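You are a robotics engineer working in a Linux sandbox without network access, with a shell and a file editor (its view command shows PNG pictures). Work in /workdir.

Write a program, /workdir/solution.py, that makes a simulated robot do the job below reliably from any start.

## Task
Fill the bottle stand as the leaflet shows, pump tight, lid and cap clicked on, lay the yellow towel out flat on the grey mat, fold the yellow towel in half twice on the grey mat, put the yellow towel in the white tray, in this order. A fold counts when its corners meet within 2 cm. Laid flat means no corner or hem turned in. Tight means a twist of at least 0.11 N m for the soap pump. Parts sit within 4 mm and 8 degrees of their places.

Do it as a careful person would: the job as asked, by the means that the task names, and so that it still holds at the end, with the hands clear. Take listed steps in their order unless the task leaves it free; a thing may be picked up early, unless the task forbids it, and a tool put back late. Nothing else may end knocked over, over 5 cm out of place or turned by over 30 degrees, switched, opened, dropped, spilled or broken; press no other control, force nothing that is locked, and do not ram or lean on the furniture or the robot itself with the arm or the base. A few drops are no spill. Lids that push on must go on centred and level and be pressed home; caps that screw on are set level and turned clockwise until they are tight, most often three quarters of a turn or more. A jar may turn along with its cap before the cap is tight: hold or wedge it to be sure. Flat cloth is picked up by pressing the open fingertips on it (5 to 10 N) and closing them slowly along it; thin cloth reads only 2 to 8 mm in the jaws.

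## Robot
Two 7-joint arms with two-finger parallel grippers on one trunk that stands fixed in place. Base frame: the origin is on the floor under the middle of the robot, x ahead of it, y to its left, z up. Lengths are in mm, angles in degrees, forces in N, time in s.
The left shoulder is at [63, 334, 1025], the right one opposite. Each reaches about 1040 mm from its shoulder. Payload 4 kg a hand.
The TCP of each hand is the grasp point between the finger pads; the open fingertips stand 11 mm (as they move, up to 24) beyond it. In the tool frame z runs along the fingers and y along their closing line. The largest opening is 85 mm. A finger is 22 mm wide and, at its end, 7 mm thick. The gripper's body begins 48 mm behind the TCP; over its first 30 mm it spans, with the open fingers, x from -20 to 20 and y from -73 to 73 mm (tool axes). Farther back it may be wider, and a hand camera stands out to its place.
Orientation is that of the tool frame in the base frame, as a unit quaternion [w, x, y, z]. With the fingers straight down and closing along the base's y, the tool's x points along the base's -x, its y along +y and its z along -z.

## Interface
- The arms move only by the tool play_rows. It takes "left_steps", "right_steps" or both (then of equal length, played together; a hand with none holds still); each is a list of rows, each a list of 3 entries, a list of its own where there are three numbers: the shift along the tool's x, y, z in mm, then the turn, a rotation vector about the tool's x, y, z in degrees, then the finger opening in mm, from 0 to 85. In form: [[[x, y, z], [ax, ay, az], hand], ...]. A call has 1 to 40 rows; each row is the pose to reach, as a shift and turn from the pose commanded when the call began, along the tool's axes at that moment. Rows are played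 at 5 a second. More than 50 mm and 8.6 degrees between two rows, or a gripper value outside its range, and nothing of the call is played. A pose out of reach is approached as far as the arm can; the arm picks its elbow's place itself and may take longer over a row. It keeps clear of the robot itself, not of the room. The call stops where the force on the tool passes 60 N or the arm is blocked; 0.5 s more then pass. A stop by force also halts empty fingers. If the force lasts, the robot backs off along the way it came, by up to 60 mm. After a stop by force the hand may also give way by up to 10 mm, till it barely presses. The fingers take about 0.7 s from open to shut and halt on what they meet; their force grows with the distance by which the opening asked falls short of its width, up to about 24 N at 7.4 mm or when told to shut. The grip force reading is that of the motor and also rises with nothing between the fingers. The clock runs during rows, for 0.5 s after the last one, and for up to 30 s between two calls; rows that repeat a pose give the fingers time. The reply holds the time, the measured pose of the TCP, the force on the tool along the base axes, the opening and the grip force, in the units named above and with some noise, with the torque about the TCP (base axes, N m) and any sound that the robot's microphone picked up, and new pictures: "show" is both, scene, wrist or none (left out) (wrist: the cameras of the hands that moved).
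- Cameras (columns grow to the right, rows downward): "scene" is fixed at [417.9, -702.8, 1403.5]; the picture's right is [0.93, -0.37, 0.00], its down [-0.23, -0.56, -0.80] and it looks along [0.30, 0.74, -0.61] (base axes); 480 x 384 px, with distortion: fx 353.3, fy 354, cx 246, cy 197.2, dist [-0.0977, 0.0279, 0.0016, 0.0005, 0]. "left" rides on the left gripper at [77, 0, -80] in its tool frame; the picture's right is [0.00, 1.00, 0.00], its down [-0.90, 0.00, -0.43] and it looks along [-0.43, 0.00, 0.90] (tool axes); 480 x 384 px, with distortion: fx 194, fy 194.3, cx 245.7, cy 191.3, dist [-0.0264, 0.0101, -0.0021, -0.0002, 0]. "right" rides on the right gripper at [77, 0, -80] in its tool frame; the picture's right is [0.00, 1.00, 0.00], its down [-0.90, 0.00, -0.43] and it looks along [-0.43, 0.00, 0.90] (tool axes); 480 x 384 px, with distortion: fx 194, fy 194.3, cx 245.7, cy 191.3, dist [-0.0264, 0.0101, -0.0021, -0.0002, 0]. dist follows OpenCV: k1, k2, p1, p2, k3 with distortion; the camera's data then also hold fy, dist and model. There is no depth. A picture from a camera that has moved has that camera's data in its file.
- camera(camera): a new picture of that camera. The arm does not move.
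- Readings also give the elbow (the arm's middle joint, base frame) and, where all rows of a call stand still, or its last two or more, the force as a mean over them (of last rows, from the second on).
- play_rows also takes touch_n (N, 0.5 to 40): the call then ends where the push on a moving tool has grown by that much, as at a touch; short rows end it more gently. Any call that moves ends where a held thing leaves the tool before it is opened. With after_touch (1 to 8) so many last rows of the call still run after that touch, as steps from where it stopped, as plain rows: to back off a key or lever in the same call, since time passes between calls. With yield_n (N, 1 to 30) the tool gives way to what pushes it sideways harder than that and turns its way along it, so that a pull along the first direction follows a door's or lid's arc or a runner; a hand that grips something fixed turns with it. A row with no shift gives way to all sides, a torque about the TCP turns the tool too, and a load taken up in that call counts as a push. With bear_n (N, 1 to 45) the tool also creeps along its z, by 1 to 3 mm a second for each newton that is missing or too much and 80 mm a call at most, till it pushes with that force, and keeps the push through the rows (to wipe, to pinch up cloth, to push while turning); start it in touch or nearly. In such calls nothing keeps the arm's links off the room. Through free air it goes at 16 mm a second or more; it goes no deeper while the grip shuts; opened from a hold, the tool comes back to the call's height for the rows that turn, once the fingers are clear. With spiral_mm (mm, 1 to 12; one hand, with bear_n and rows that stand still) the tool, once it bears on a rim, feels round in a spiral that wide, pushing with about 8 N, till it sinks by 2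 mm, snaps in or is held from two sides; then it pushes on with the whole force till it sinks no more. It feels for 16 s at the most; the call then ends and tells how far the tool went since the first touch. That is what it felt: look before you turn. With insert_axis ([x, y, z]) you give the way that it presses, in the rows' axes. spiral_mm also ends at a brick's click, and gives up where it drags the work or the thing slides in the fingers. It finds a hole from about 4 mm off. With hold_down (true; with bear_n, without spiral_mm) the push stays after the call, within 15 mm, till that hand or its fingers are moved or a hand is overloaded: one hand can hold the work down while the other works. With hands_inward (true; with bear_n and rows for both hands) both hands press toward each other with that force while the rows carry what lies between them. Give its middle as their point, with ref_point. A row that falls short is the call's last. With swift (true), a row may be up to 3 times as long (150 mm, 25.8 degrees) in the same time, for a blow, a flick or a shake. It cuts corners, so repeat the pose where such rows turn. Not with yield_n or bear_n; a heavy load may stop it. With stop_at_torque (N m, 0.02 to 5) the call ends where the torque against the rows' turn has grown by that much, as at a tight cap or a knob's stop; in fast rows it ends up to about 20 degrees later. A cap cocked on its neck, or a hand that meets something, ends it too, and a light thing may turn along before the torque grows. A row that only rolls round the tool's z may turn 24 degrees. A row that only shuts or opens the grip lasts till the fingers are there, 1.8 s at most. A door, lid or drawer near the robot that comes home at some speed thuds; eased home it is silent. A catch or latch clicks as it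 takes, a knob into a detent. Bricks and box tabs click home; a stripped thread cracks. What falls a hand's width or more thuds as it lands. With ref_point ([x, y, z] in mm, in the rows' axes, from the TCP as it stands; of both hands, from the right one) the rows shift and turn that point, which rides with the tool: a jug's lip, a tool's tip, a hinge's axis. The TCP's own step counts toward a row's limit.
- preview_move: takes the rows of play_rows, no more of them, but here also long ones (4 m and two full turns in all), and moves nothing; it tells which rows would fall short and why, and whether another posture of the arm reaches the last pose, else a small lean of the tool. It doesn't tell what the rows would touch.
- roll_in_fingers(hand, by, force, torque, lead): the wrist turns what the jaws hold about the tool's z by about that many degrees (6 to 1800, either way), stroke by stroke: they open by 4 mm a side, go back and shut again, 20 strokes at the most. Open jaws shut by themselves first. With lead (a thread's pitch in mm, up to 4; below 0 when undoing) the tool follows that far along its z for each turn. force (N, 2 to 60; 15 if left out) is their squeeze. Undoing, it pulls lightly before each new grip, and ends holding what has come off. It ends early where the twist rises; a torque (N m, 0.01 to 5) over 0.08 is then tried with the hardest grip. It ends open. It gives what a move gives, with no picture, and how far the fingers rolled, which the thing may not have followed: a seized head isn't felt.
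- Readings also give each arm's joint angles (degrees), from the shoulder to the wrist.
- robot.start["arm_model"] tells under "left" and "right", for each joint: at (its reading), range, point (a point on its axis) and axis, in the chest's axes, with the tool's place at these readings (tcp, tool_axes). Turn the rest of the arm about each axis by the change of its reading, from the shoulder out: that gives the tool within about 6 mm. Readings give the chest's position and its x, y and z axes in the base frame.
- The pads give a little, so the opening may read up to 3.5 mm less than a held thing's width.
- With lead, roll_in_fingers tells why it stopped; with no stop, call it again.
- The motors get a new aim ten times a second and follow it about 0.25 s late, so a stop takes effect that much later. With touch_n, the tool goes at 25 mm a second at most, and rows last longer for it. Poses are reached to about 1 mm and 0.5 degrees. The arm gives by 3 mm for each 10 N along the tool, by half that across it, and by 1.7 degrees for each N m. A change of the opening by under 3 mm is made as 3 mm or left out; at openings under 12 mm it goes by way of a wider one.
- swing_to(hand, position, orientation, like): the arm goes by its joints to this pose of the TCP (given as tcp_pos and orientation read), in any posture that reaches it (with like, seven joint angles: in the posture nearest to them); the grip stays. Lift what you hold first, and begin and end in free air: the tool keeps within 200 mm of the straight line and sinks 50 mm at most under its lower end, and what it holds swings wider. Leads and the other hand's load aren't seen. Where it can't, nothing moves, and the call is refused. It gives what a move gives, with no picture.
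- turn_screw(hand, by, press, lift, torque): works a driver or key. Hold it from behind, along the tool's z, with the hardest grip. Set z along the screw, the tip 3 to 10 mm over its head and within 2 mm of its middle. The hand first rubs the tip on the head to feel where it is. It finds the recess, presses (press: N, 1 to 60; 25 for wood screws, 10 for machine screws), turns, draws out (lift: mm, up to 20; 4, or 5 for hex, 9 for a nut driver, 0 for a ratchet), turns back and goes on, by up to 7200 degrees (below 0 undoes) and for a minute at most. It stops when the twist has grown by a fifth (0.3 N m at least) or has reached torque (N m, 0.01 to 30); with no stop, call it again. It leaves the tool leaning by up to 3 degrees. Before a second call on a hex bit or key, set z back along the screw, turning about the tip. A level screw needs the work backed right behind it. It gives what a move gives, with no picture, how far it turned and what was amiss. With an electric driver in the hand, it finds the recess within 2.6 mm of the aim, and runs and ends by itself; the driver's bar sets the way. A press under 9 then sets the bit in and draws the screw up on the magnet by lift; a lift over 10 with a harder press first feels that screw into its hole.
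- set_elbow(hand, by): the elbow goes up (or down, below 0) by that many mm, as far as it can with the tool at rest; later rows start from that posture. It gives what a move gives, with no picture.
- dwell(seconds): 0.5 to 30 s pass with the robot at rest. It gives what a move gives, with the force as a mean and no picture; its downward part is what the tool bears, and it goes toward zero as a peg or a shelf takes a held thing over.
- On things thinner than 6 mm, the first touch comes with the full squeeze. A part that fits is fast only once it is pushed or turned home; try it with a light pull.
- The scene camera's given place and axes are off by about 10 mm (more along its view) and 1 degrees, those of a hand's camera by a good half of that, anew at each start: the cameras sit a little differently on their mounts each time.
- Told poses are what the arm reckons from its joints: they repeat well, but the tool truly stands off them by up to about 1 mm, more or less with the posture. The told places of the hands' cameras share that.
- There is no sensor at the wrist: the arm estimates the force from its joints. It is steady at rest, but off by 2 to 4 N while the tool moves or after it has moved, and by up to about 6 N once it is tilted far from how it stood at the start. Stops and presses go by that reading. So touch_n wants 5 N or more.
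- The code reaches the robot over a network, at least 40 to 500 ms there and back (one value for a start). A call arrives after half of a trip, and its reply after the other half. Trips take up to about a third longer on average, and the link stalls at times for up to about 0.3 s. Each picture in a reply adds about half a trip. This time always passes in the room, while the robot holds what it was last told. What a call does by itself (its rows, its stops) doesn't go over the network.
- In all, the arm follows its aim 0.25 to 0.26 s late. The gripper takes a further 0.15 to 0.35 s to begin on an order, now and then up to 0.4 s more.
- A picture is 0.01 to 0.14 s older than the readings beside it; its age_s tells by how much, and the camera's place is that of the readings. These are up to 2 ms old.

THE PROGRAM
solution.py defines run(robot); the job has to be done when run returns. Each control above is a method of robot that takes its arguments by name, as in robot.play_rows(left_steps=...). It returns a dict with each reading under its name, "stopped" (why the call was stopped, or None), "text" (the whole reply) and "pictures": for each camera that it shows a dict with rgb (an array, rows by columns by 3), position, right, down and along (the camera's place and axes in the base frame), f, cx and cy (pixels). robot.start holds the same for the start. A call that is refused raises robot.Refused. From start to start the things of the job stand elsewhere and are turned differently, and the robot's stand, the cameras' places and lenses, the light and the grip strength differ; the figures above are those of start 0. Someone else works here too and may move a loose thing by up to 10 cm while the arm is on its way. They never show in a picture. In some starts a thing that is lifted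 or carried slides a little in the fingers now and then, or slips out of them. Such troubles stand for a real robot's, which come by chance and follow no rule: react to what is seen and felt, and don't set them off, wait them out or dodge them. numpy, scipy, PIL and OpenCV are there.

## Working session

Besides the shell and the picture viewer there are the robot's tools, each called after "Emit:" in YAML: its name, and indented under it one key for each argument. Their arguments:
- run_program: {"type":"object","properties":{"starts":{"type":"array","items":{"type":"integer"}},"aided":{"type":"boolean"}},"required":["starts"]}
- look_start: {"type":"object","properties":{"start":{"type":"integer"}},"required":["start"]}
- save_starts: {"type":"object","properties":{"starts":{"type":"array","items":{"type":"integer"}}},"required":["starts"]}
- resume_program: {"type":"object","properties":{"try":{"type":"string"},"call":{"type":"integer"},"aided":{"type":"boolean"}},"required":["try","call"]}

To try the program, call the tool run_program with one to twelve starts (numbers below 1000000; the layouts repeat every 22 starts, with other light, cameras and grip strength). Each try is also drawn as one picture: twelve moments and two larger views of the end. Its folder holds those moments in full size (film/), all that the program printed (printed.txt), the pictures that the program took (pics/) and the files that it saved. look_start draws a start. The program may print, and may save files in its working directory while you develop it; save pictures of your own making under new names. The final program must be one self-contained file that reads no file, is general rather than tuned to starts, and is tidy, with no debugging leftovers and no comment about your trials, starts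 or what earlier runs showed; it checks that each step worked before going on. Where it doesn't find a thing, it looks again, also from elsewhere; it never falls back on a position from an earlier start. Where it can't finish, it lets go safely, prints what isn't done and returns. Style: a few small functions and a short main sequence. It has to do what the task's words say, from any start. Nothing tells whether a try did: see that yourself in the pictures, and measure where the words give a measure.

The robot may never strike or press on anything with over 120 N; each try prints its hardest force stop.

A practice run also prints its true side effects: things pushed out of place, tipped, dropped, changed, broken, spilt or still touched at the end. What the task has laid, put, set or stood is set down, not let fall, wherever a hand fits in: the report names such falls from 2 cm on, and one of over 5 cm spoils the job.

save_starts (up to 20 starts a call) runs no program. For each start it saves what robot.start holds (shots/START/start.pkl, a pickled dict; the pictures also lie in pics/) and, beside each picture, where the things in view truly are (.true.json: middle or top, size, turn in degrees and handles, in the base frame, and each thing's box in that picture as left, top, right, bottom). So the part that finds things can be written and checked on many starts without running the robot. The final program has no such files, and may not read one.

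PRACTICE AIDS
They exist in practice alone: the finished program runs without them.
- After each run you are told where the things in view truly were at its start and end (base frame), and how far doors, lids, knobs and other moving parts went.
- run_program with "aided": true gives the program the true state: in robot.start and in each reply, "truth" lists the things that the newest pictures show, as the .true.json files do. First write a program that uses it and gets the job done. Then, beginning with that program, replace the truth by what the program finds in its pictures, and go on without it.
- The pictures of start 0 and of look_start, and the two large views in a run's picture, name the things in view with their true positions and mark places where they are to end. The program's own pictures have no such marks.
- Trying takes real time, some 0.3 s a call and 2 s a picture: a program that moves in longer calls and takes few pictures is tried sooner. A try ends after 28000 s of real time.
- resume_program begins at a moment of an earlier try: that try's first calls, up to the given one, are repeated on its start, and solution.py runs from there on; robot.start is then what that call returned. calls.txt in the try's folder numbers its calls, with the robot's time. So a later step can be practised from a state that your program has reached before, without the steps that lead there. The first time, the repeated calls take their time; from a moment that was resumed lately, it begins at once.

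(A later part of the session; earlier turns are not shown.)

View /workdir/viz/a.png

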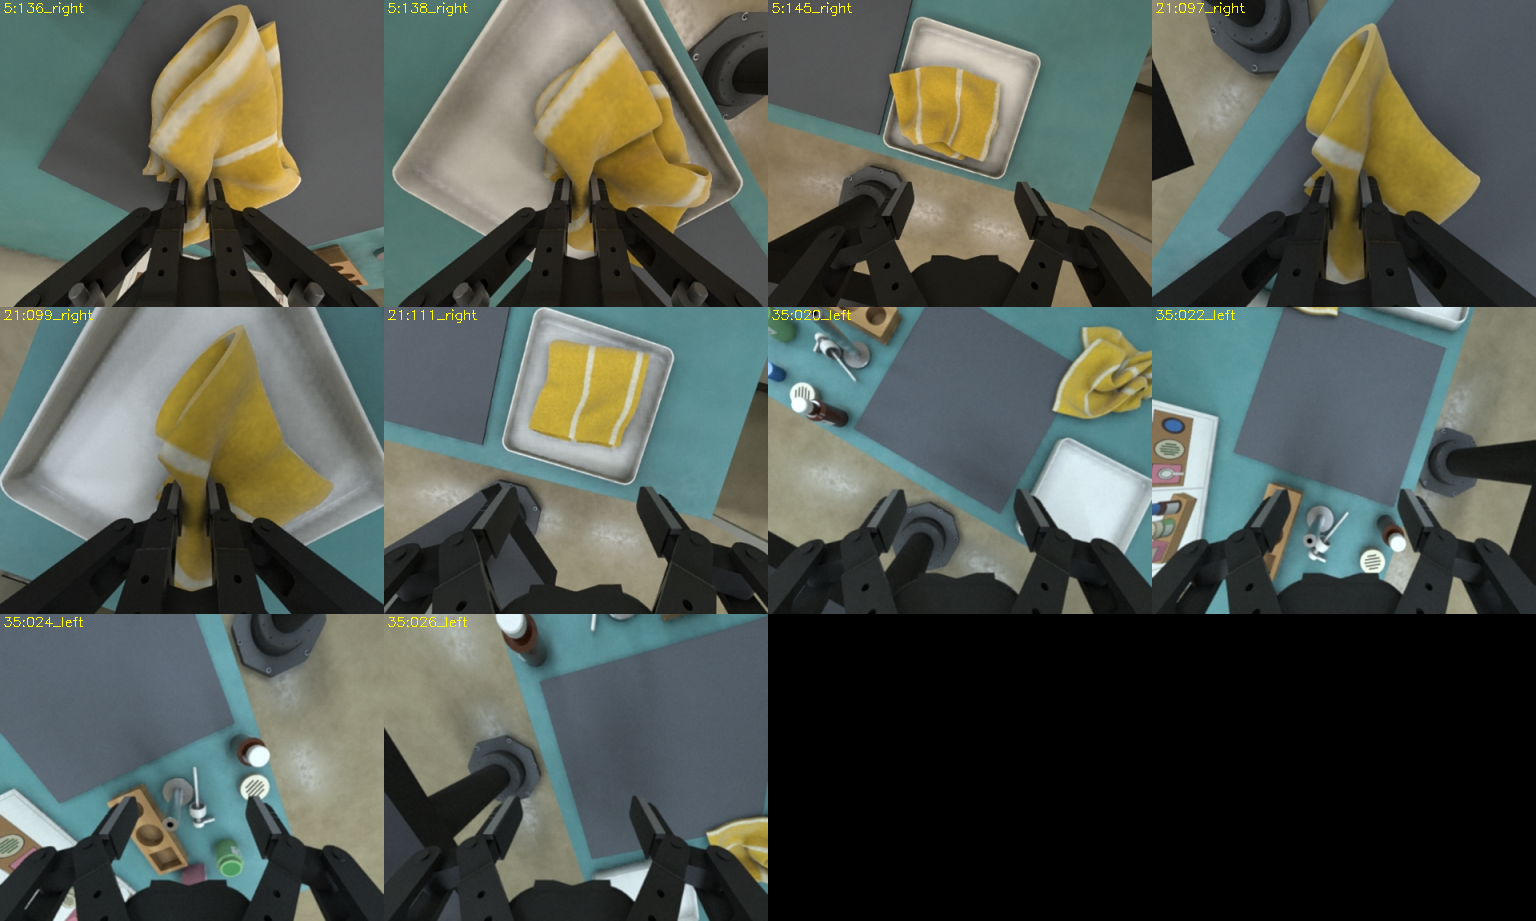

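```bash
cd /workdir; wc -l dev/*.py; cat tools/build.sh
```

```text
    31 dev/base0.py
    47 dev/devlog.py
    30 dev/lib.py
   164 dev/m_geometry.py
   222 dev/m_motion.py
   490 dev/m_stand.py
   115 dev/m_things.py
   496 dev/m_towel.py
   189 dev/m_view.py
   273 dev/old2_motion.py
   190 dev/old2_view.py
   177 dev/old_motion.py
   363 dev/old_towel.py
    23 dev/x1.py
     9 dev/x10.py
    15 dev/x11.py
    17 dev/x12.py
    16 dev/x13.py
    17 dev/x14.py
    17 dev/x15.py
    34 dev/x2.py
    62 dev/x3.py
    63 dev/x4.py
    78 dev/x5.py
    80 dev/x6.py
    34 dev/x7.py
    30 dev/x8.py
    40 dev/x9.py
    77 dev/xc.py
   103 dev/xt.py
  3502 total
cd /workdir; x=$1; cat dev/m_geometry.py dev/m_motion.py dev/m_view.py dev/m_things.py dev/m_stand.py $(ls dev/m_towel.py dev/m_main.py 2>/dev/null) dev/devlog.py dev/xt.py dev/$x.py > solution.py; python3 -m py_compile solution.py && wc -l solution.py
```

```bash
cd /workdir; cat dev/m_towel.py
```

```text
# ---------------------------------------------------------------- the towel

HEM_EDGE, PLAIN_EDGE, SIDE = 292.0, 312.0, 302.0
PIXEL, MAP_REACH = 2.0, 640
YELLOW = colour((255, 300), (0.7, 9), (30, 999))
Corner = namedtuple("Corner", "p inward hem score")
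Edge = namedtuple("Edge", "ends inward score")
Pinch = namedtuple("Pinch", "point axes opening sweep")
K = dict(drag_inset=36, twist=0, stretch=1, lag=0, d1=34, k1=2, skew1=0, side1=16, apex1=90, end1=16, open1=24, mode1='retreat', shear=8,
         d2=56, w2=44, lean2=0, force2=8, k2=-9, along2=72, apex2=100, end2=22, open2=30, mode2='retreat', always=0, keep=1,
         px=42, py=42, phi=45, open3=70, force3=12, drag3=25, least3=9, back=0, sweep3=0, spread3=6, peel=0)


def reddish(rgb):
    return rgb[..., 0] > 135


def crossing(p, way, other, other_way):
    """Where two lines meet."""
    return p + way * np.linalg.lstsq(np.c_[way, -other_way], other - p, rcond=None)[0][0]


class Cloth:
    """The towel's outline as the views show it on a map, and the corners and edges on it."""

    def __init__(self, views, plane, tray):
        self.plane, grid = plane, plane.grid(MAP_REACH, PIXEL)
        yellow, bright = (np.fmin.reduce([view.votes(grid, test) for view in views]) for test in (YELLOW, reddish))
        self.yellow, unseen = ndimage.binary_opening(yellow > 0), np.isnan(yellow)
        hems = (bright > 0) & (ndimage.distance_transform_edt(~self.yellow) < 8.5) & (abs(tray.local(grid)[..., :2]).max(-1) > 128)
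        cloth = cv2.morphologyEx((self.yellow | hems).astype(np.uint8), cv2.MORPH_CLOSE, cv2.getStructuringElement(cv2.MORPH_ELLIPSE, (11, 11)))
        ring = max(cv2.findContours(cloth, cv2.RETR_EXTERNAL, cv2.CHAIN_APPROX_NONE)[0], key=cv2.contourArea, default=None)
        self.area = 0.0 if ring is None else cv2.contourArea(ring) * PIXEL ** 2
        self.whole, self.corners = False, []
        if self.area > 3000:
            columns, rows = ring[:, 0].T
            self.whole = ndimage.binary_dilation(unseen, iterations=2)[rows, columns].mean() < 0.02
            points = grid[np.r_[rows, rows[0]], np.r_[columns, columns[0]]]
            run = np.r_[0, np.cumsum(norm(np.diff(points, axis=0)))]
            self.ring = np.stack([np.interp(np.arange(0, run[-1], PIXEL), run, c) for c in points.T], -1)
            self.middle = grid[cv2.drawContours(np.zeros_like(cloth), [ring], 0, 1, -1) > 0].mean(0)
            self.corners = sorted(self.find_corners(), key=lambda corner: -corner.score)

    def cells(self, points):
        return tuple(np.clip((self.plane.local(points)[..., :2] + MAP_REACH) / PIXEL, 0, len(self.yellow) - 1).round().astype(int).T)

    def find_corners(self):
        """Bends of the outline; the towel's own corners are square and sharp, with the white hem along one arm."""
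        ring = self.ring
        back, ahead = (unit(np.roll(ring, shift, 0) - ring) for shift in (15, -15))
        bend = np.where(np.cross(ahead, back)[:, 2] > 0, (back * ahead).sum(1), -1)
        for k in np.nonzero((bend > -0.7) & (bend == ndimage.maximum_filter1d(bend, 25, mode="wrap")))[0]:
            arms = [ring[(k + side * np.arange(4, 26)) % len(ring)] for side in (1, -1)]
            ways = [unit(arm[11:].mean(0) - arm[:11].mean(0)) for arm in arms]
            p = crossing(arms[0].mean(0), ways[0], arms[1].mean(0), ways[1])
            white = [1 - min(self.yellow[self.cells(arm[6:] + depth * side * cross(UP, way))].mean() for depth in (5, 9, 12))
                     for arm, way, side in zip(arms, ways, (1, -1))]
            score = 1 - abs(angle_between(*ways) - 90) / 45 - norm(p - ring[k]) / 30 - 0.5 * (1 - abs(white[0] - white[1]))
            yield Corner(p if norm(p - ring[k]) < 12 else ring[k], unit(back[k] + ahead[k]), ways[np.argmax(white)], score)

    def edges(self):
        """Straight stretches of the outline; the towel's own edges run along its stripes or square to them."""
        ring, smooth = self.ring, ndimage.gaussian_filter(self.yellow.astype(np.float32), 1.5)
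        slope = (ndimage.sobel(smooth, 0) + 1j * ndimage.sobel(smooth, 1)) * np.exp(1j * np.radians(heading(self.plane.R[:, 0])))
        bends = [norm(ring[:, :2] - p).argmin() for p in cv2.approxPolyDP(ring[:, None, :2].astype(np.float32), 5, True)[:, 0]]
        edges = []
        for first, last in product(bends, repeat=2):
            piece = np.roll(ring, -first, 0)[:(last - first) % len(ring) + 1]
            inward = cross(UP, level(piece[-1] - piece[0]))
            if 175 < norm(piece[-1] - piece[0]) < 340 and abs((piece - piece[0]) @ inward).max() < 17:
                stripes = slope[self.cells(piece[8:-8] + np.arange(9, 26, 2)[:, None, None] * inward)] * np.exp(-1j * np.radians(heading(inward)))
                square = (abs(stripes) ** 2 * np.cos(4 * np.angle(stripes))).sum() / ((abs(stripes) ** 2).sum() + 10)
                corners = [next((corner for corner in self.corners if norm(corner.p - p) < 18), Corner(p, 0, 0, 0)) for p in piece[[0, -1]]]
                ends = np.array([corner.p for corner in corners])
                edges.append(Edge(ends, inward, min(1, norm(ends[1] - ends[0]) / SIDE) + 0.6 * (square - 1) + 0.3 * sum(max(0, c.score) for c in corners)))
        return [edge for edge in edges if edge.score > 0.35 and not any(other.score > edge.score and other.inward @ edge.inward > 0.9 for other in edges)]

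    def length(self, first, second):
        """The length that the towel's edge has between two of its corners."""
        way = unit(second.p - first.p)
        return HEM_EDGE if abs(first.hem @ way) + abs(second.hem @ way) > 1 else PLAIN_EDGE

    def bounds(self, quad):
        """The four corners of the outline, whose sides should run about as those of the given ones do."""
        quad, lines = quad + self.middle - quad.mean(0), []
        for k in range(4):
            side = frame((quad[k - 1] + quad[k]) / 2, heading(quad[k] - quad[k - 1]))
            along, across, _ = side.local(self.ring).T
            near = (abs(along) < 0.4 * norm(quad[k] - quad[k - 1])) & (abs(across) < 50)
            slope, offset = np.polyfit(along[near], across[near], 1) if near.sum() > 10 else (0, 0)
            lines.append((side.at(0, offset), side.R @ (1, slope, 0)))
        return np.array([crossing(*lines[k], *lines[(k + 1) % 4]) for k in range(4)])

    def sides(self):
        """The four corners in turn and what each side lacks of its length, if the towel shows four and nearly all its area."""
        corners = sorted(self.corners[:4], key=lambda corner: heading(corner.p - self.middle))
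        if len(corners) < 4 or min(corner.score for corner in corners) < 0.2 or self.area < 0.95 * HEM_EDGE * PLAIN_EDGE:
            return None, None
        short = [self.length(corners[k - 1], corners[k]) - norm(corners[k].p - corners[k - 1].p) for k in range(4)]
        log('FLAT', np.array(short), norm(corners[0].p - corners[2].p) - norm(corners[1].p - corners[3].p), self.area / HEM_EDGE / PLAIN_EDGE)
        return np.array([corner.p for corner in corners]), np.array(short)


def tips_at(point, R, opening=0):
    """The place of the TCP that has the fingertips astride a point, their lowest edge at its height."""
    return point - tip_length(opening) * R[:, 2] + 9 * np.clip(8 * R[2, 0], -1, 1) * R[:, 0] + abs(R[2, 1]) * opening / 2 * UP


def pinch_at(hand, point, azimuth, opening=44, sweep=0 * UP, slant=0):
    """A pinch with the camera toward the azimuth that leans that way as little as the arm's reach allows."""
    for tilt in sorted(range(-40, 57, 4), key=abs):
        R = lean(heading(sweep), slant) @ aim(azimuth, tilt)
        if min(hand.ease(tips_at(point + rise * UP, R), R, 38) for rise in (0, 30)) > 0.2:
            break
    return Pinch(point, R, opening, sweep)


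def pinch_across(hand, point, inward, side, opening=44, slant=0):
    """A pinch in which one finger pins the cloth at the point while the other, lower by the slant, sweeps its edge up against it."""
    return pinch_at(hand, point - opening / 2 * inward, heading(inward) + side, opening, opening / 2 * inward, slant)


def held_way(hand, steps, tilt=0):
    """Poses of the tool that take pinched cloth through points, each with the camera's azimuth there."""
    way = []
    for point, azimuth in steps:
        R = hand.within_reach(point + 30 * UP, aim(azimuth, tilt))
        way.append((tips_at(point, R), R))
    return way


def arc(start, end, apex):
    """Points on the way of an edge that is folded over."""
    return [start + (end - start) * share + rise * apex * UP
            for share, rise in ((0.1, 0.5), (0.35, 1), (0.6, 1), (0.88, 0.5), (1, 0))]


def halved(quad):
    """The corners that bound a cloth once its first two are laid on the other two; those come first."""
    a, b, c, d = quad
    return np.array([d, c, (b + c) / 2, (a + d) / 2])


def descent(end, way, length, drag, back=0):
    """Points on the way of hanging cloth that is laid down backward, drawn taut and set down a little forward again."""
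    return [end + (length * ahead + drag * rest - back * past) * way + (length * rise + 7) * UP for ahead, rest, past, rise in (
        (1, 1, 0, 1.07), (0.7, 0.8, 0, 0.87), (0.4, 0.55, 0.2, 0.66), (0.16, 0.35, 0.5, 0.38), (0.03, 0.25, 1.5, 0.14), (0, 0, 0.3, 0.03), (0, 0, 0, 0))]


def hung_way(hand, pinch, down, twist):
    """Poses of the tool that lift pinched cloth clear, turn it and lay it down along a descent."""
    start, azimuth = pinch.point + pinch.sweep, heading(pinch.axes[:, 0])
    steps = [(start + (down[0] - start) * (share, share, share ** 0.6), share) for share in (0.15, 0.4, 0.7, 1)] + [(p, 1) for p in down]
    return held_way(hand, [(p, azimuth + share * twist) for p, share in steps])


class Laundry:
    """The towel and its tray. A plan is {hand: (pinch, way)}."""

    def __init__(self, rig, mat, things):
        self.rig, self.mat, self.top = rig, mat, mat.p[2]
        self.side = np.sign(mat.local(things[0].p)[1])
        self.spot = frame(mat.p + 18 * level(rig.other(rig.nearest(mat.p)).shoulder - mat.p), heading(mat.R[:, 0]))
        self.where = mat.at(150, -260 * self.side)
        self.tray = Thing("white tray", [(block((-115, 115), (-115, 115), (21, 25)), WHITE)], sides=4)
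        self.walls = Body([Solid(block((111, 115), (-115, 115), (0, 25)) @ turn(a * UP)) for a in range(0, 360, 90)])
        self.obstacles = [*things, self.walls, leaflet(mat.at(200, 205 * self.side), mat.R)]
        for hand in rig.hands:
            outward = np.sign(hand.shoulder[1]) * max(35, np.sign(hand.shoulder[1]) * hand.bearing(mat.p) + 25)
            hand.rest = hand.shoulder + 400 * toward(outward) + 10 * UP, aim(outward, 10)
        self.find_tray()

    def stow(self, *hands):
        for hand in hands:
            if norm(hand.p - hand.rest[0]) > 20:
                self.rig.fly(hand, *hand.rest, 85, self.top + 190)

    def views(self, target, above=330):
        hand = self.rig.nearest(target)
        self.stow(self.rig.other(hand))
        return [look(hand, target, hand.bearing(target) + side, 70, above, self.top + HEADROOM) for side in (-30, 30)]

    def see(self, height=3, above=330):
        """The towel, from where it was last, else from other places."""
        places = [self.mat.at(0, 0), self.mat.at(100, -330 * self.side), self.mat.at(-100, -350 * self.side), self.mat.at(200, 0)]
        for place in places + places:
            self.cloth = Cloth(self.views(self.where, above), frame(self.mat.p + height * UP, heading(self.mat.R[:, 0])), self.tray)
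            self.where, above = at_height(self.cloth.middle, self.top) if self.cloth.area > 3000 else place, 360
            if self.cloth.whole:
                self.note(self.cloth)
                return self.cloth
        raise Trouble("the towel is not to be seen")

    def close_corner(self, hand, corner, height=3):
        """A corner of the outline as a close view shows it."""
        view = look(hand, corner, hand.bearing(corner), 15, 210, self.top + 105)
        cloth = Cloth([view], frame(self.mat.p + height * UP, heading(self.mat.R[:, 0])), self.tray)
        if cloth.area < 3000 or norm(cloth.ring - corner).min() > 30:
            raise Trouble("the towel has moved")
        nearest = min((found.p for found in cloth.corners if norm(found.p - corner) < 20), key=lambda p: norm(p - corner), default=corner)
        self.mark(corner, nearest)
        return nearest

    # Handling

    def rate(self, plan, apart=True):
        """How well the arms can follow a plan: 1 is with ease, under 0 not at all."""
        poses = {hand: [(tips_at(at_height(pinch.point, self.top + 3), pinch.axes, pinch.opening), pinch.axes), *way] for hand, (pinch, way) in plan.items()}
        scores = [4 * hand.ease(p, R, 25) for hand in plan for p, R in poses[hand]]
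        if min(scores) > 0:
            for hand, (pinch, _) in plan.items():
                points = np.concatenate([hand_points(p, R, pinch.opening) for p, R in poses[hand]])
                scores += [(body.gap(points) - 4) / 20 for body in self.obstacles]
            for pair in zip(*(poses.get(hand, repeat(hand.rest)) for hand in self.rig.hands)) if apart else []:
                scores.append((cdist(*(hand.spine(*pose) for hand, pose in zip(self.rig.hands, pair))).min() - 120) / 60)
                scores += [(cdist(*(hand_points(*pose, 44) for pose in pair)).min() - 30) / 60] if norm(pair[0][0] - pair[1][0]) < 400 else []
        tilt = max(angle_between(R[:, 2], -UP) for hand in plan for _, R in (poses[hand][0], poses[hand][-1]))
        return min(scores) if min(scores) <= 0 else min(0.4, *scores) * (1 - tilt / 100)

    def slide_fingers(self, hand, opening, sweep, force, wait):
        """Presses the fingertips on the cloth for some rows, then shuts or opens them while the hand shifts."""
        shares = [0] * wait + ([0.22, 0.44, 0.66, 1, 1, 1, 1] if sweep.any() or abs(opening - hand.opening) > 50 else [1, 1])
        swept = np.interp(np.arange(len(shares)) - K['lag'], np.arange(len(shares)), shares)
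        self.rig.play({hand: [(hand.p + swept * sweep, hand.R, hand.opening + share * (opening - hand.opening)) for share, swept in zip(shares, swept)]},
                      bear_n=force, insert_axis=(-UP @ hand.R).tolist())

    def pinch(self, plan, force=8, height=3):
        """Presses the open fingers on the cloth, shuts them and lifts a little; tells what each hand holds."""
        rig = self.rig
        self.stow(*(hand for hand in rig.hands if hand not in plan or len(plan) > 1 and norm(hand.p - plan[rig.other(hand)][0].point) < 350))
        for hand, ((point, R, opening, _), _) in plan.items():
            rig.fly(hand, tips_at(point + 45 * UP, R, opening), R, opening, self.top + 170)
        rig.follow({hand: [(tips_at(point + height * UP, R, opening), R, None)] for hand, ((point, R, opening, _), _) in plan.items()}, step=15)
        for hand, (pinch, _) in plan.items():
            self.slide_fingers(hand, 0, pinch.sweep, force, int(3 + height / 5))
< truncated lines 238-276 >
...tart.place(held), edge.inward, side) if across else pinch_at(hand, start.place(held), azimuth)
            plan = {hand: (pinch, held_way(hand, [(p + turn(share * twist * UP) @ start.R @ held, azimuth + share * twist) for p, share in steps]))}
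            return plan if self.rate(plan, False) > 0.03 else None

        for sides in sorted(product((90, -90, 45, -45, 135, -135, 0, 180), repeat=2), key=lambda sides: abs(np.abs(sides) - 90).sum() + 0.1 * (sides[1] - sides[0])):
            if part(0, sides[0]) and part(1, sides[1]) and self.rate({**part(0, sides[0]), **part(1, sides[1])}) > 0.03:
                return {**part(0, sides[0]), **part(1, sides[1])}
        return None

    def drag_plan(self, corner, hand, aside, deeper, peel):
        """Draws the towel by a corner across the mat, lifting it clear first where it lies in the way."""
        end, way = self.spot.at(-122, 122 * self.side), self.spot.R @ unit([1, -self.side, 0])
        point, twist = corner.p + (K['drag_inset'] + deeper) * corner.inward, wrap(heading(way) - heading(corner.inward))
        pinch = pinch_across(hand, point + 14 * corner.inward, corner.inward, aside, 56) if peel else pinch_at(hand, point, hand.bearing(point) + aside, 48)
        if (point - end) @ way < 250 or abs(twist) > 80:
            return {hand: (pinch, hung_way(hand, pinch, descent(end, way, 390, 0), 0))}
        steps = [(point + 30 * UP, 0), (point + (end - point) * 0.4 + 105 * UP, 7), (end + 8 * way + 45 * UP, 11), (end - 8 * way + 25 * UP, 11), (end + 9 * UP, 11)]
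        return {hand: (pinch, held_way(hand, [(p, heading(pinch.axes[:, 0]) + turned) for p, turned in steps]))}

    def choices(self, cloth, peel):
        """Ways to open the towel out: their worth, the places that they take hold of, and how to plan them."""
        on_mat = abs(self.mat.local(cloth.middle)[:2]).max() < 230
        for edge, azimuth in product(cloth.edges() if on_mat else [], range(0, 360, 90)):
            way = self.spot.R @ toward(azimuth)
            twist, first = angle_between(way, edge.inward), cross(UP, unit(way + edge.inward))
            hands = sorted(self.rig.hands, key=lambda hand: -hand.shoulder @ first)
            if twist < 140:
                yield 1 + edge.score - twist / 600 + 0.1 * way @ self.spot.R[:, 0], edge.ends, partial(self.lay_plan, edge, way, hands)
        for corner, hand, aside, deeper in product(cloth.corners, self.rig.hands, (0, 45, -45, 90, -90), (0, 12, 24, 36)):
            toward_mat = 0 if on_mat else 0.4 * corner.inward @ self.spot.R @ unit([1, -self.side, 0])
            worth = corner.score + toward_mat - abs(aside) / 600 - deeper / 150 - norm(corner.p - hand.shoulder) / 4000
            yield worth, [corner.p], partial(self.drag_plan, corner, hand, aside, deeper, False)
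            if peel and abs(aside) == 90 and not deeper:
                yield worth + 0.4, [corner.p], partial(self.drag_plan, corner, hand, aside, deeper, True)

    def lay(self, plan):
        """Lifts the pinched edge, draws it taut, lets it stop swinging and lays the towel down."""
        self.carry({hand: way[:3] for hand, (_, way) in plan.items()})
        first, second = plan
        apart, slack = level(first.p - second.p), np.clip(PLAIN_EDGE - 30 - norm(first.p - second.p), 0, 50) * K['stretch']
        stop = self.rig.play(self.rig.tracks({first: [(first.p + slack / 2 * apart, None, 0)] + [(None, None, 0)] * 4,
                                              second: [(second.p - slack / 2 * apart, None, 0)] + [(None, None, 0)] * 4}, 3.0, 7.0), touch_n=5)
        log('STRETCH', slack, bool(stop), [(hand.p - way[2][0]).round().tolist() for hand, (_, way) in plan.items()], [hand.read("ft_force").tolist() for hand in plan])
        self.carry({hand: [(p + ((hand.p - way[2][0]) @ apart) * apart, R) for p, R in way[3:]] for hand, (_, way) in plan.items()})

    def flatten(self, liked=()):
        """Lays the towel out on the mat till all of it is seen to lie flat there; gives its corners."""
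        spurned, area, stuck = [], 0, bool(len(liked))
        for attempt in range(24):
            cloth = self.see()
            quad, short = cloth.sides()
            if quad is not None:
                skew = norm(quad[0] - quad[2]) - norm(quad[1] - quad[3])
                if short.max() < 15 + attempt / 2 and abs(skew) < 45 and abs(self.mat.local(quad)[:, :2]).max() < 193 + attempt:
                    return quad
                liked = quad[[short.argmax() - 1, short.argmax()]] if short.max() > 15 and area > 0.94 * cloth.area else ()
            if area and cloth.area < area + 3000:
                spurned, stuck = spurned[-4:] + ends, stuck or cloth.area < 70000
            elif area:
                spurned = []

            def rank(choice):
                return sum(worth * (norm(p - q) < 45) for p in choice[1] for worth, places in ((0.3, spurned), (-0.5, liked)) for q in places) - choice[0]

            for worth, places, make in sorted(self.choices(cloth, stuck and cloth.area < 70000), key=rank):
                plan = make()
                if plan and self.rate(plan) > 0.03:
                    break
            else:
                raise Trouble("no corner of the towel is within reach")
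            log('PLAN', 'lay' if len(plan) > 1 else 'drag', worth, self.rate(plan), [p[:2].round().tolist() for p in places],
                [(h.name, round(heading(pinch.axes[:, 0])), bool(pinch.sweep.any()), way[-1][0].round().tolist()) for h, (pinch, way) in plan.items()])
            area, liked, ends = 0, (), [at_height(way[-1][0], self.top) for _, way in plan.values()]
            try:
                if self.pinch(plan).min() < 2:
                    raise Trouble("the fingers missed the towel")
                self.where = self.spot.p
                self.lay(plan) if len(plan) > 1 else self.carry({hand: way for hand, (_, way) in plan.items()})
                area = cloth.area
            except Trouble as trouble:
                log('TROUBLE', trouble)
                spurned = spurned[-8:] + [*places, *places]
            self.release(plan, 44)
        raise Trouble("the towel does not lie flat")

    # Folding

    def fold_plans(self, hand, start, end, depth, spring, apex, tilt=0, opening=44):
        """Ways for a hand to pinch across the edge at the start and to lay that edge down at the end."""
        way = level(end - start)
        for side in 90, -90:
            pinch = pinch_across(hand, start + depth * way, way, side, opening, tilt)
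            yield pinch, held_way(hand, [(p, heading(way) + side) for p in arc(start + depth * way, end - spring * way, apex)],
                                  K['keep'] * np.degrees(np.arcsin(pinch.axes[2, 0])))

    def first_fold(self, quad, shear=0 * UP):
        """The best plan that lays the first two corners on the other two, and its worth."""
        a, b, c, d = quad
        inset, way = K['side1'] * level(b - a), level(c + d - a - b)
        plans = [dict(zip(self.rig.hands, pair)) for pair in product(*(
            list(self.fold_plans(hand, start + side * inset, end + side * inset + shear + K['end1'] * UP, K['d1'],
                                 K['d1'] - K['k1'] + K['skew1'] * side * np.sign(shear @ inset), K['apex1']))
            for hand, start, end, side in zip(self.rig.hands, (a, b), (d, c), (1, -1))))]
        return max(((self.rate(plan) * (1.2 + 0.2 * way @ self.spot.R[:, 0]), plan) for plan in plans), key=itemgetter(0))

    def second_fold(self, half):
        """The best plan that lays the first corner of the halved towel on the second, and its worth, the way to the tray counted."""
        a, b, c, d = half
        inset, onward = K['along2'] * level(c + d - a - b), self.best_lift(halved(half[[0, 3, 2, 1]]), self.tray)[0]
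        plans = [{hand: part} for hand in self.rig.hands
                 for part in self.fold_plans(hand, a + inset, b + inset + K['end2'] * UP, K['d2'], K['d2'] - K['k2'], K['apex2'], K['lean2'], K['w2'])]
        return max(((self.rate(plan) + min(onward, 0.3), plan)
                    for plan in plans), key=itemgetter(0))

    def fold(self, plan, least, opening, mode, height=3, force=8):
        pinch = next(iter(plan.values()))[0]
        log('PLAN fold', self.rate(plan), heading(pinch.sweep), [(h.name, round(heading(p.axes[:, 0])), round(angle_between(p.axes[:, 2], -UP)), round(angle_between(w[-1][1][:, 2], -UP))) for h, (p, w) in plan.items()])
        if self.rate(plan) < -0.1:
            raise Trouble("the towel does not lie within reach")
        try:
            if self.pinch(plan, force, height).min() < least:
                raise Trouble("the fingers missed a layer of the towel")
            self.carry({hand: way for hand, (_, way) in plan.items()})
        finally:
            self.release(plan, opening, level(pinch.sweep), mode)

    def fold_once(self, quad):
        """Folds the flat towel with both hands; gives the corners that should now bound it, the next to be moved first."""
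        quad = max((np.roll(quad[::step], k, 0) for k, step in product(range(4), (1, -1))), key=lambda turned: self.first_fold(turned)[0])
        for k in 3, 2, 0, 1:
            quad[k] = self.close_corner(self.rig.hands[k in (1, 2)], quad[k])
        half = max((halved(quad), halved(quad)[[1, 0, 3, 2]]), key=lambda turned: self.second_fold(turned)[0])
        self.fold(self.first_fold(quad, K['shear'] * level(half[1] - half[0]))[1], 2, K['open1'], K['mode1'])
        self.where = half.mean(0)
        return half

    def fold_twice(self, half):
        """Folds the halved towel with one hand; gives the corners that should now bound it, the towel's own first."""
        hand, = self.second_fold(half)[1]
        self.stow(self.rig.other(hand))
        half = np.array([self.close_corner(hand, p, 8) for p in half[1::-1]][::-1] + [*half[2:]])
        self.fold(self.second_fold(half)[1], 5.9, K['open2'], K['mode2'], 6, K['force2'])
        quarter = halved(half[[0, 3, 2, 1]])
        self.where = quarter.mean(0)
        return quarter

    def unfold(self, quarter):
        """Takes the upper layers by their free edge and lays the towel out halved; gives where its own corners should be."""
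        inward, plans = level(quarter[3] - quarter[0]), []
        for hand, side, azimuth in product(self.rig.hands, (90, -90), range(0, 360, 90)):
            way, pinch = self.spot.R @ toward(azimuth), pinch_across(hand, quarter[:2].mean(0) + 42 * inward, inward, side, 50, K['peel'])
            twist = wrap(heading(way) - heading(inward))
            plan, own = {hand: (pinch, hung_way(hand, pinch, descent(self.spot.p - 115 * way, way, 265, 20), twist))}, turn(twist * UP) @ level(quarter[0] - quarter[1])
            plans.append((self.rate(plan) - 0.1 * own @ self.spot.R[:, 0] - abs(twist) / 3000, plan, [self.spot.p + 75 * own + end * way for end in (-145, 145)]))
        worth, plan, corners = max(plans, key=itemgetter(0))
        log('PLAN unfold', worth, self.rate(plan), [h.name for h in plan], [c[:2].round().tolist() for c in corners])
        try:
            if self.pinch(plan, 6, 16).min() < 2:
                raise Trouble("the fingers missed the towel")
            self.carry({hand: way for hand, (_, way) in plan.items()})
        finally:
            self.release(plan, 44)
        self.where = self.spot.p
        return corners

    def lifts(self, quarter, tray):
        """Plans that take the folded towel near its own corners and lay it in the tray."""
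        to_spine, to_crease = level(quarter[3] - quarter[0]), level(quarter[1] - quarter[0])
        point, closing = quarter[0] + K['px'] * to_spine + K['py'] * to_crease, np.array([to_spine, to_crease]).T @ toward(K['phi'])[:2]
        pinches = [(hand, pinch_at(hand, point, heading(closing) + side, K['open3'], K['sweep3'] * (K['open3'] / 2 - 7) * closing))
                   for hand, side in product(self.rig.hands, (90, -90))]
        for (hand, pinch), azimuth in product(pinches, range(0, 360, 90)):
            point = pinch.point + pinch.sweep
            inward, length, twist = level(quarter[2] - point), norm(quarter[2] - point), wrap(heading(tray.R[:, 0]) + azimuth - heading(to_spine))
            end = at_height(tray.p, self.top + 10) + turn(twist * UP) @ (point - quarter.mean(0))
            down = descent(end, turn(twist * UP) @ inward, length, K['drag3'], K['back'])
            lifted, top = point + 0.6 * length * inward + (length + 60) * UP, at_height(down[0], self.top + length + 60)
            steps = [(point + 15 * inward + 60 * UP, 0), (lifted, 0), *((lifted + (top - lifted) * s, s) for s in (0.25, 0.5, 0.75, 1, 1, 1)), *((p, 1) for p in down)]
            yield abs(twist), {hand: (pinch, held_way(hand, [(p, heading(pinch.axes[:, 0]) + share * twist) for p, share in steps]))}

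    def best_lift(self, quarter, tray):
        return max(((self.rate(plan) - twist / 500, plan) for twist, plan in self.lifts(quarter, tray)), key=itemgetter(0))

    def find_tray(self):
        for target in (self.mat.at(-80, -350 * self.side), self.mat.at(80, -420 * self.side), self.mat.at(-80, -520 * self.side)):
            views = self.views(target)
            if find(self.tray, views, frame(target, 0).grid(400, 6.0), [(R, self.top - MAT_THICKNESS) for R, _ in self.tray.rests(0)], [],
                    [10, 10, 0.01, 0.01, 0.01, 5], (10, 4, 2)) > 0.3:
                self.walls.p, self.walls.R = self.tray.p, self.tray.R
                return self.tray
        raise Trouble("the white tray is not to be seen")

    def put_away(self, quarter, tray):
        """Lays the folded towel in the tray; gives the corners that should now bound it."""
        hand, = self.best_lift(quarter, tray)[1]
        self.stow(self.rig.other(hand))
        quarter = np.array([self.close_corner(hand, quarter[0], 14), *quarter[1:]])
        worth, plan = self.best_lift(quarter, tray)
        (hand, (pinch, way)), = plan.items()
        twist = heading(way[-1][1][:, 0]) - heading(pinch.axes[:, 0])
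        log('PLAN tray', worth, self.rate(plan), hand.name, round(heading(pinch.axes[:, 0])), round(angle_between(pinch.axes[:, 2], -UP)), round(wrap(twist)), way[-1][0].round().tolist())
        try:
            if self.pinch(plan, K['force3'], 20).min() < K['least3']:
                raise Trouble("the fingers missed a layer of the towel")
            self.carry({hand: way})
        finally:
            self.phase('carried')
            self.rig.play(self.rig.tracks({hand: [(at_height(hand.p, min(hand.p[2], self.top + 45)), None, None)]}, 28.0, 7.0))
            self.slide_fingers(hand, pinch.opening, -hand.R @ pinch.axes.T @ pinch.sweep, K['spread3'], 5)
            self.withdraw(plan)
        self.where = at_height(tray.p, self.top)
        return self.where + (quarter - quarter.mean(0)) @ turn(twist * UP).T

    def note(self, cloth):
        pass

    def phase(self, tag):
        pass

    def mark(self, far, near):
        pass
```

```bash
cd /workdir; sed -n 226,282p dev/m_towel.py
```

```text
        self.rig.play({hand: [(hand.p + swept * sweep, hand.R, hand.opening + share * (opening - hand.opening)) for share, swept in zip(shares, swept)]},
                      bear_n=force, insert_axis=(-UP @ hand.R).tolist())

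    def pinch(self, plan, force=8, height=3):
        """Presses the open fingers on the cloth, shuts them and lifts a little; tells what each hand holds."""
        rig = self.rig
        self.stow(*(hand for hand in rig.hands if hand not in plan or len(plan) > 1 and norm(hand.p - plan[rig.other(hand)][0].point) < 350))
        for hand, ((point, R, opening, _), _) in plan.items():
            rig.fly(hand, tips_at(point + 45 * UP, R, opening), R, opening, self.top + 170)
        rig.follow({hand: [(tips_at(point + height * UP, R, opening), R, None)] for hand, ((point, R, opening, _), _) in plan.items()}, step=15)
        for hand, (pinch, _) in plan.items():
            self.slide_fingers(hand, 0, pinch.sweep, force, int(3 + height / 5))
        rig.play({hand: [(hand.p + lift * UP, hand.R, 0) for lift in (8, 16, 16)] for hand in plan})
        log('PINCH', {hand.name: float(hand.read("width")) for hand in plan}); self.phase('pinched')
        return np.array([hand.read("width") for hand in plan])

    def carry(self, ways):
        self.rig.follow({hand: [(p, R, 0) for p, R in way] for hand, way in ways.items()}, step=28)
        log('HELD', {hand.name: (float(hand.read("width")), hand.read("ft_force").tolist()) for hand in ways})
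        if min(hand.read("width") for hand in ways) < 1.5:
            raise Trouble("the towel has slipped out of the fingers")

    def release(self, hands, opening, away=0 * UP, mode='retreat'):
        """Opens the fingers, low over the table, and draws them off the cloth."""
        drop = min(hand.p[2] for hand in hands) - self.top - 70
        if drop > 0:
            self.rig.play(self.rig.tracks({hand: [(hand.p - drop * UP, None, None)] for hand in hands}, 28.0, 7.0))
        self.phase('carried')
        self.rig.play({hand: [(hand.p + abs(hand.R[2, 1]) * opening / 2 * UP, hand.R, opening)] * 5 for hand in hands})
        self.phase('opened')
        self.withdraw(hands, away * (mode == 'retreat'))

    def withdraw(self, hands, away=0 * UP):
        self.rig.play(self.rig.tracks({hand: [(p, hand.within_reach(p, hand.R), None) for p in (
            hand.p + 15 * away + 2 * UP, hand.p + 35 * away + 7 * UP, hand.p + 45 * away + 35 * UP, hand.p + 45 * away + 70 * UP)]
            for hand in hands}, 40.0, 7.0))

    # Laying out

    def lay_plan(self, edge, way, hands):
        """Lifts the towel by both ends of an edge and lays it down so that it reaches out that way from the hands."""
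        start, twist = frame(edge.ends.mean(0), heading(edge.inward)), wrap(heading(way) - heading(edge.inward))
        down = descent(self.spot.p - SIDE / 2 * way, way, SIDE - 30, 30)
        steps = [(start.p + (down[0] - start.p) * (0.25, 0.25, 0.4), 0.2), (start.p + (down[0] - start.p) * (0.6, 0.6, 0.8), 0.6),
                 *((p, 1) for p in down)]

        @lru_cache(None)
        def part(number, side):
            hand, aside, across = hands[number], start.local(edge.ends[number])[1], abs(side) == 90
            held, azimuth = np.array([K['d1'] if across else 26, aside - np.sign(aside) * (16 if across else 26), 0]), heading(edge.inward) + side
            pinch = pinch_across(hand, start.place(held), edge.inward, side) if across else pinch_at(hand, start.place(held), azimuth)
            plan = {hand: (pinch, held_way(hand, [(p + turn(share * twist * UP) @ start.R @ held, azimuth + share * twist) for p, share in steps]))}
            return plan if self.rate(plan, False) > 0.03 else None

        for sides in sorted(product((90, -90, 45, -45, 135, -135, 0, 180), repeat=2), key=lambda sides: abs(np.abs(sides) - 90).sum() + 0.1 * (sides[1] - sides[0])):
            if part(0, sides[0]) and part(1, sides[1]) and self.rate({**part(0, sides[0]), **part(1, sides[1])}) > 0.03:
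                return {**part(0, sides[0]), **part(1, sides[1])}
```

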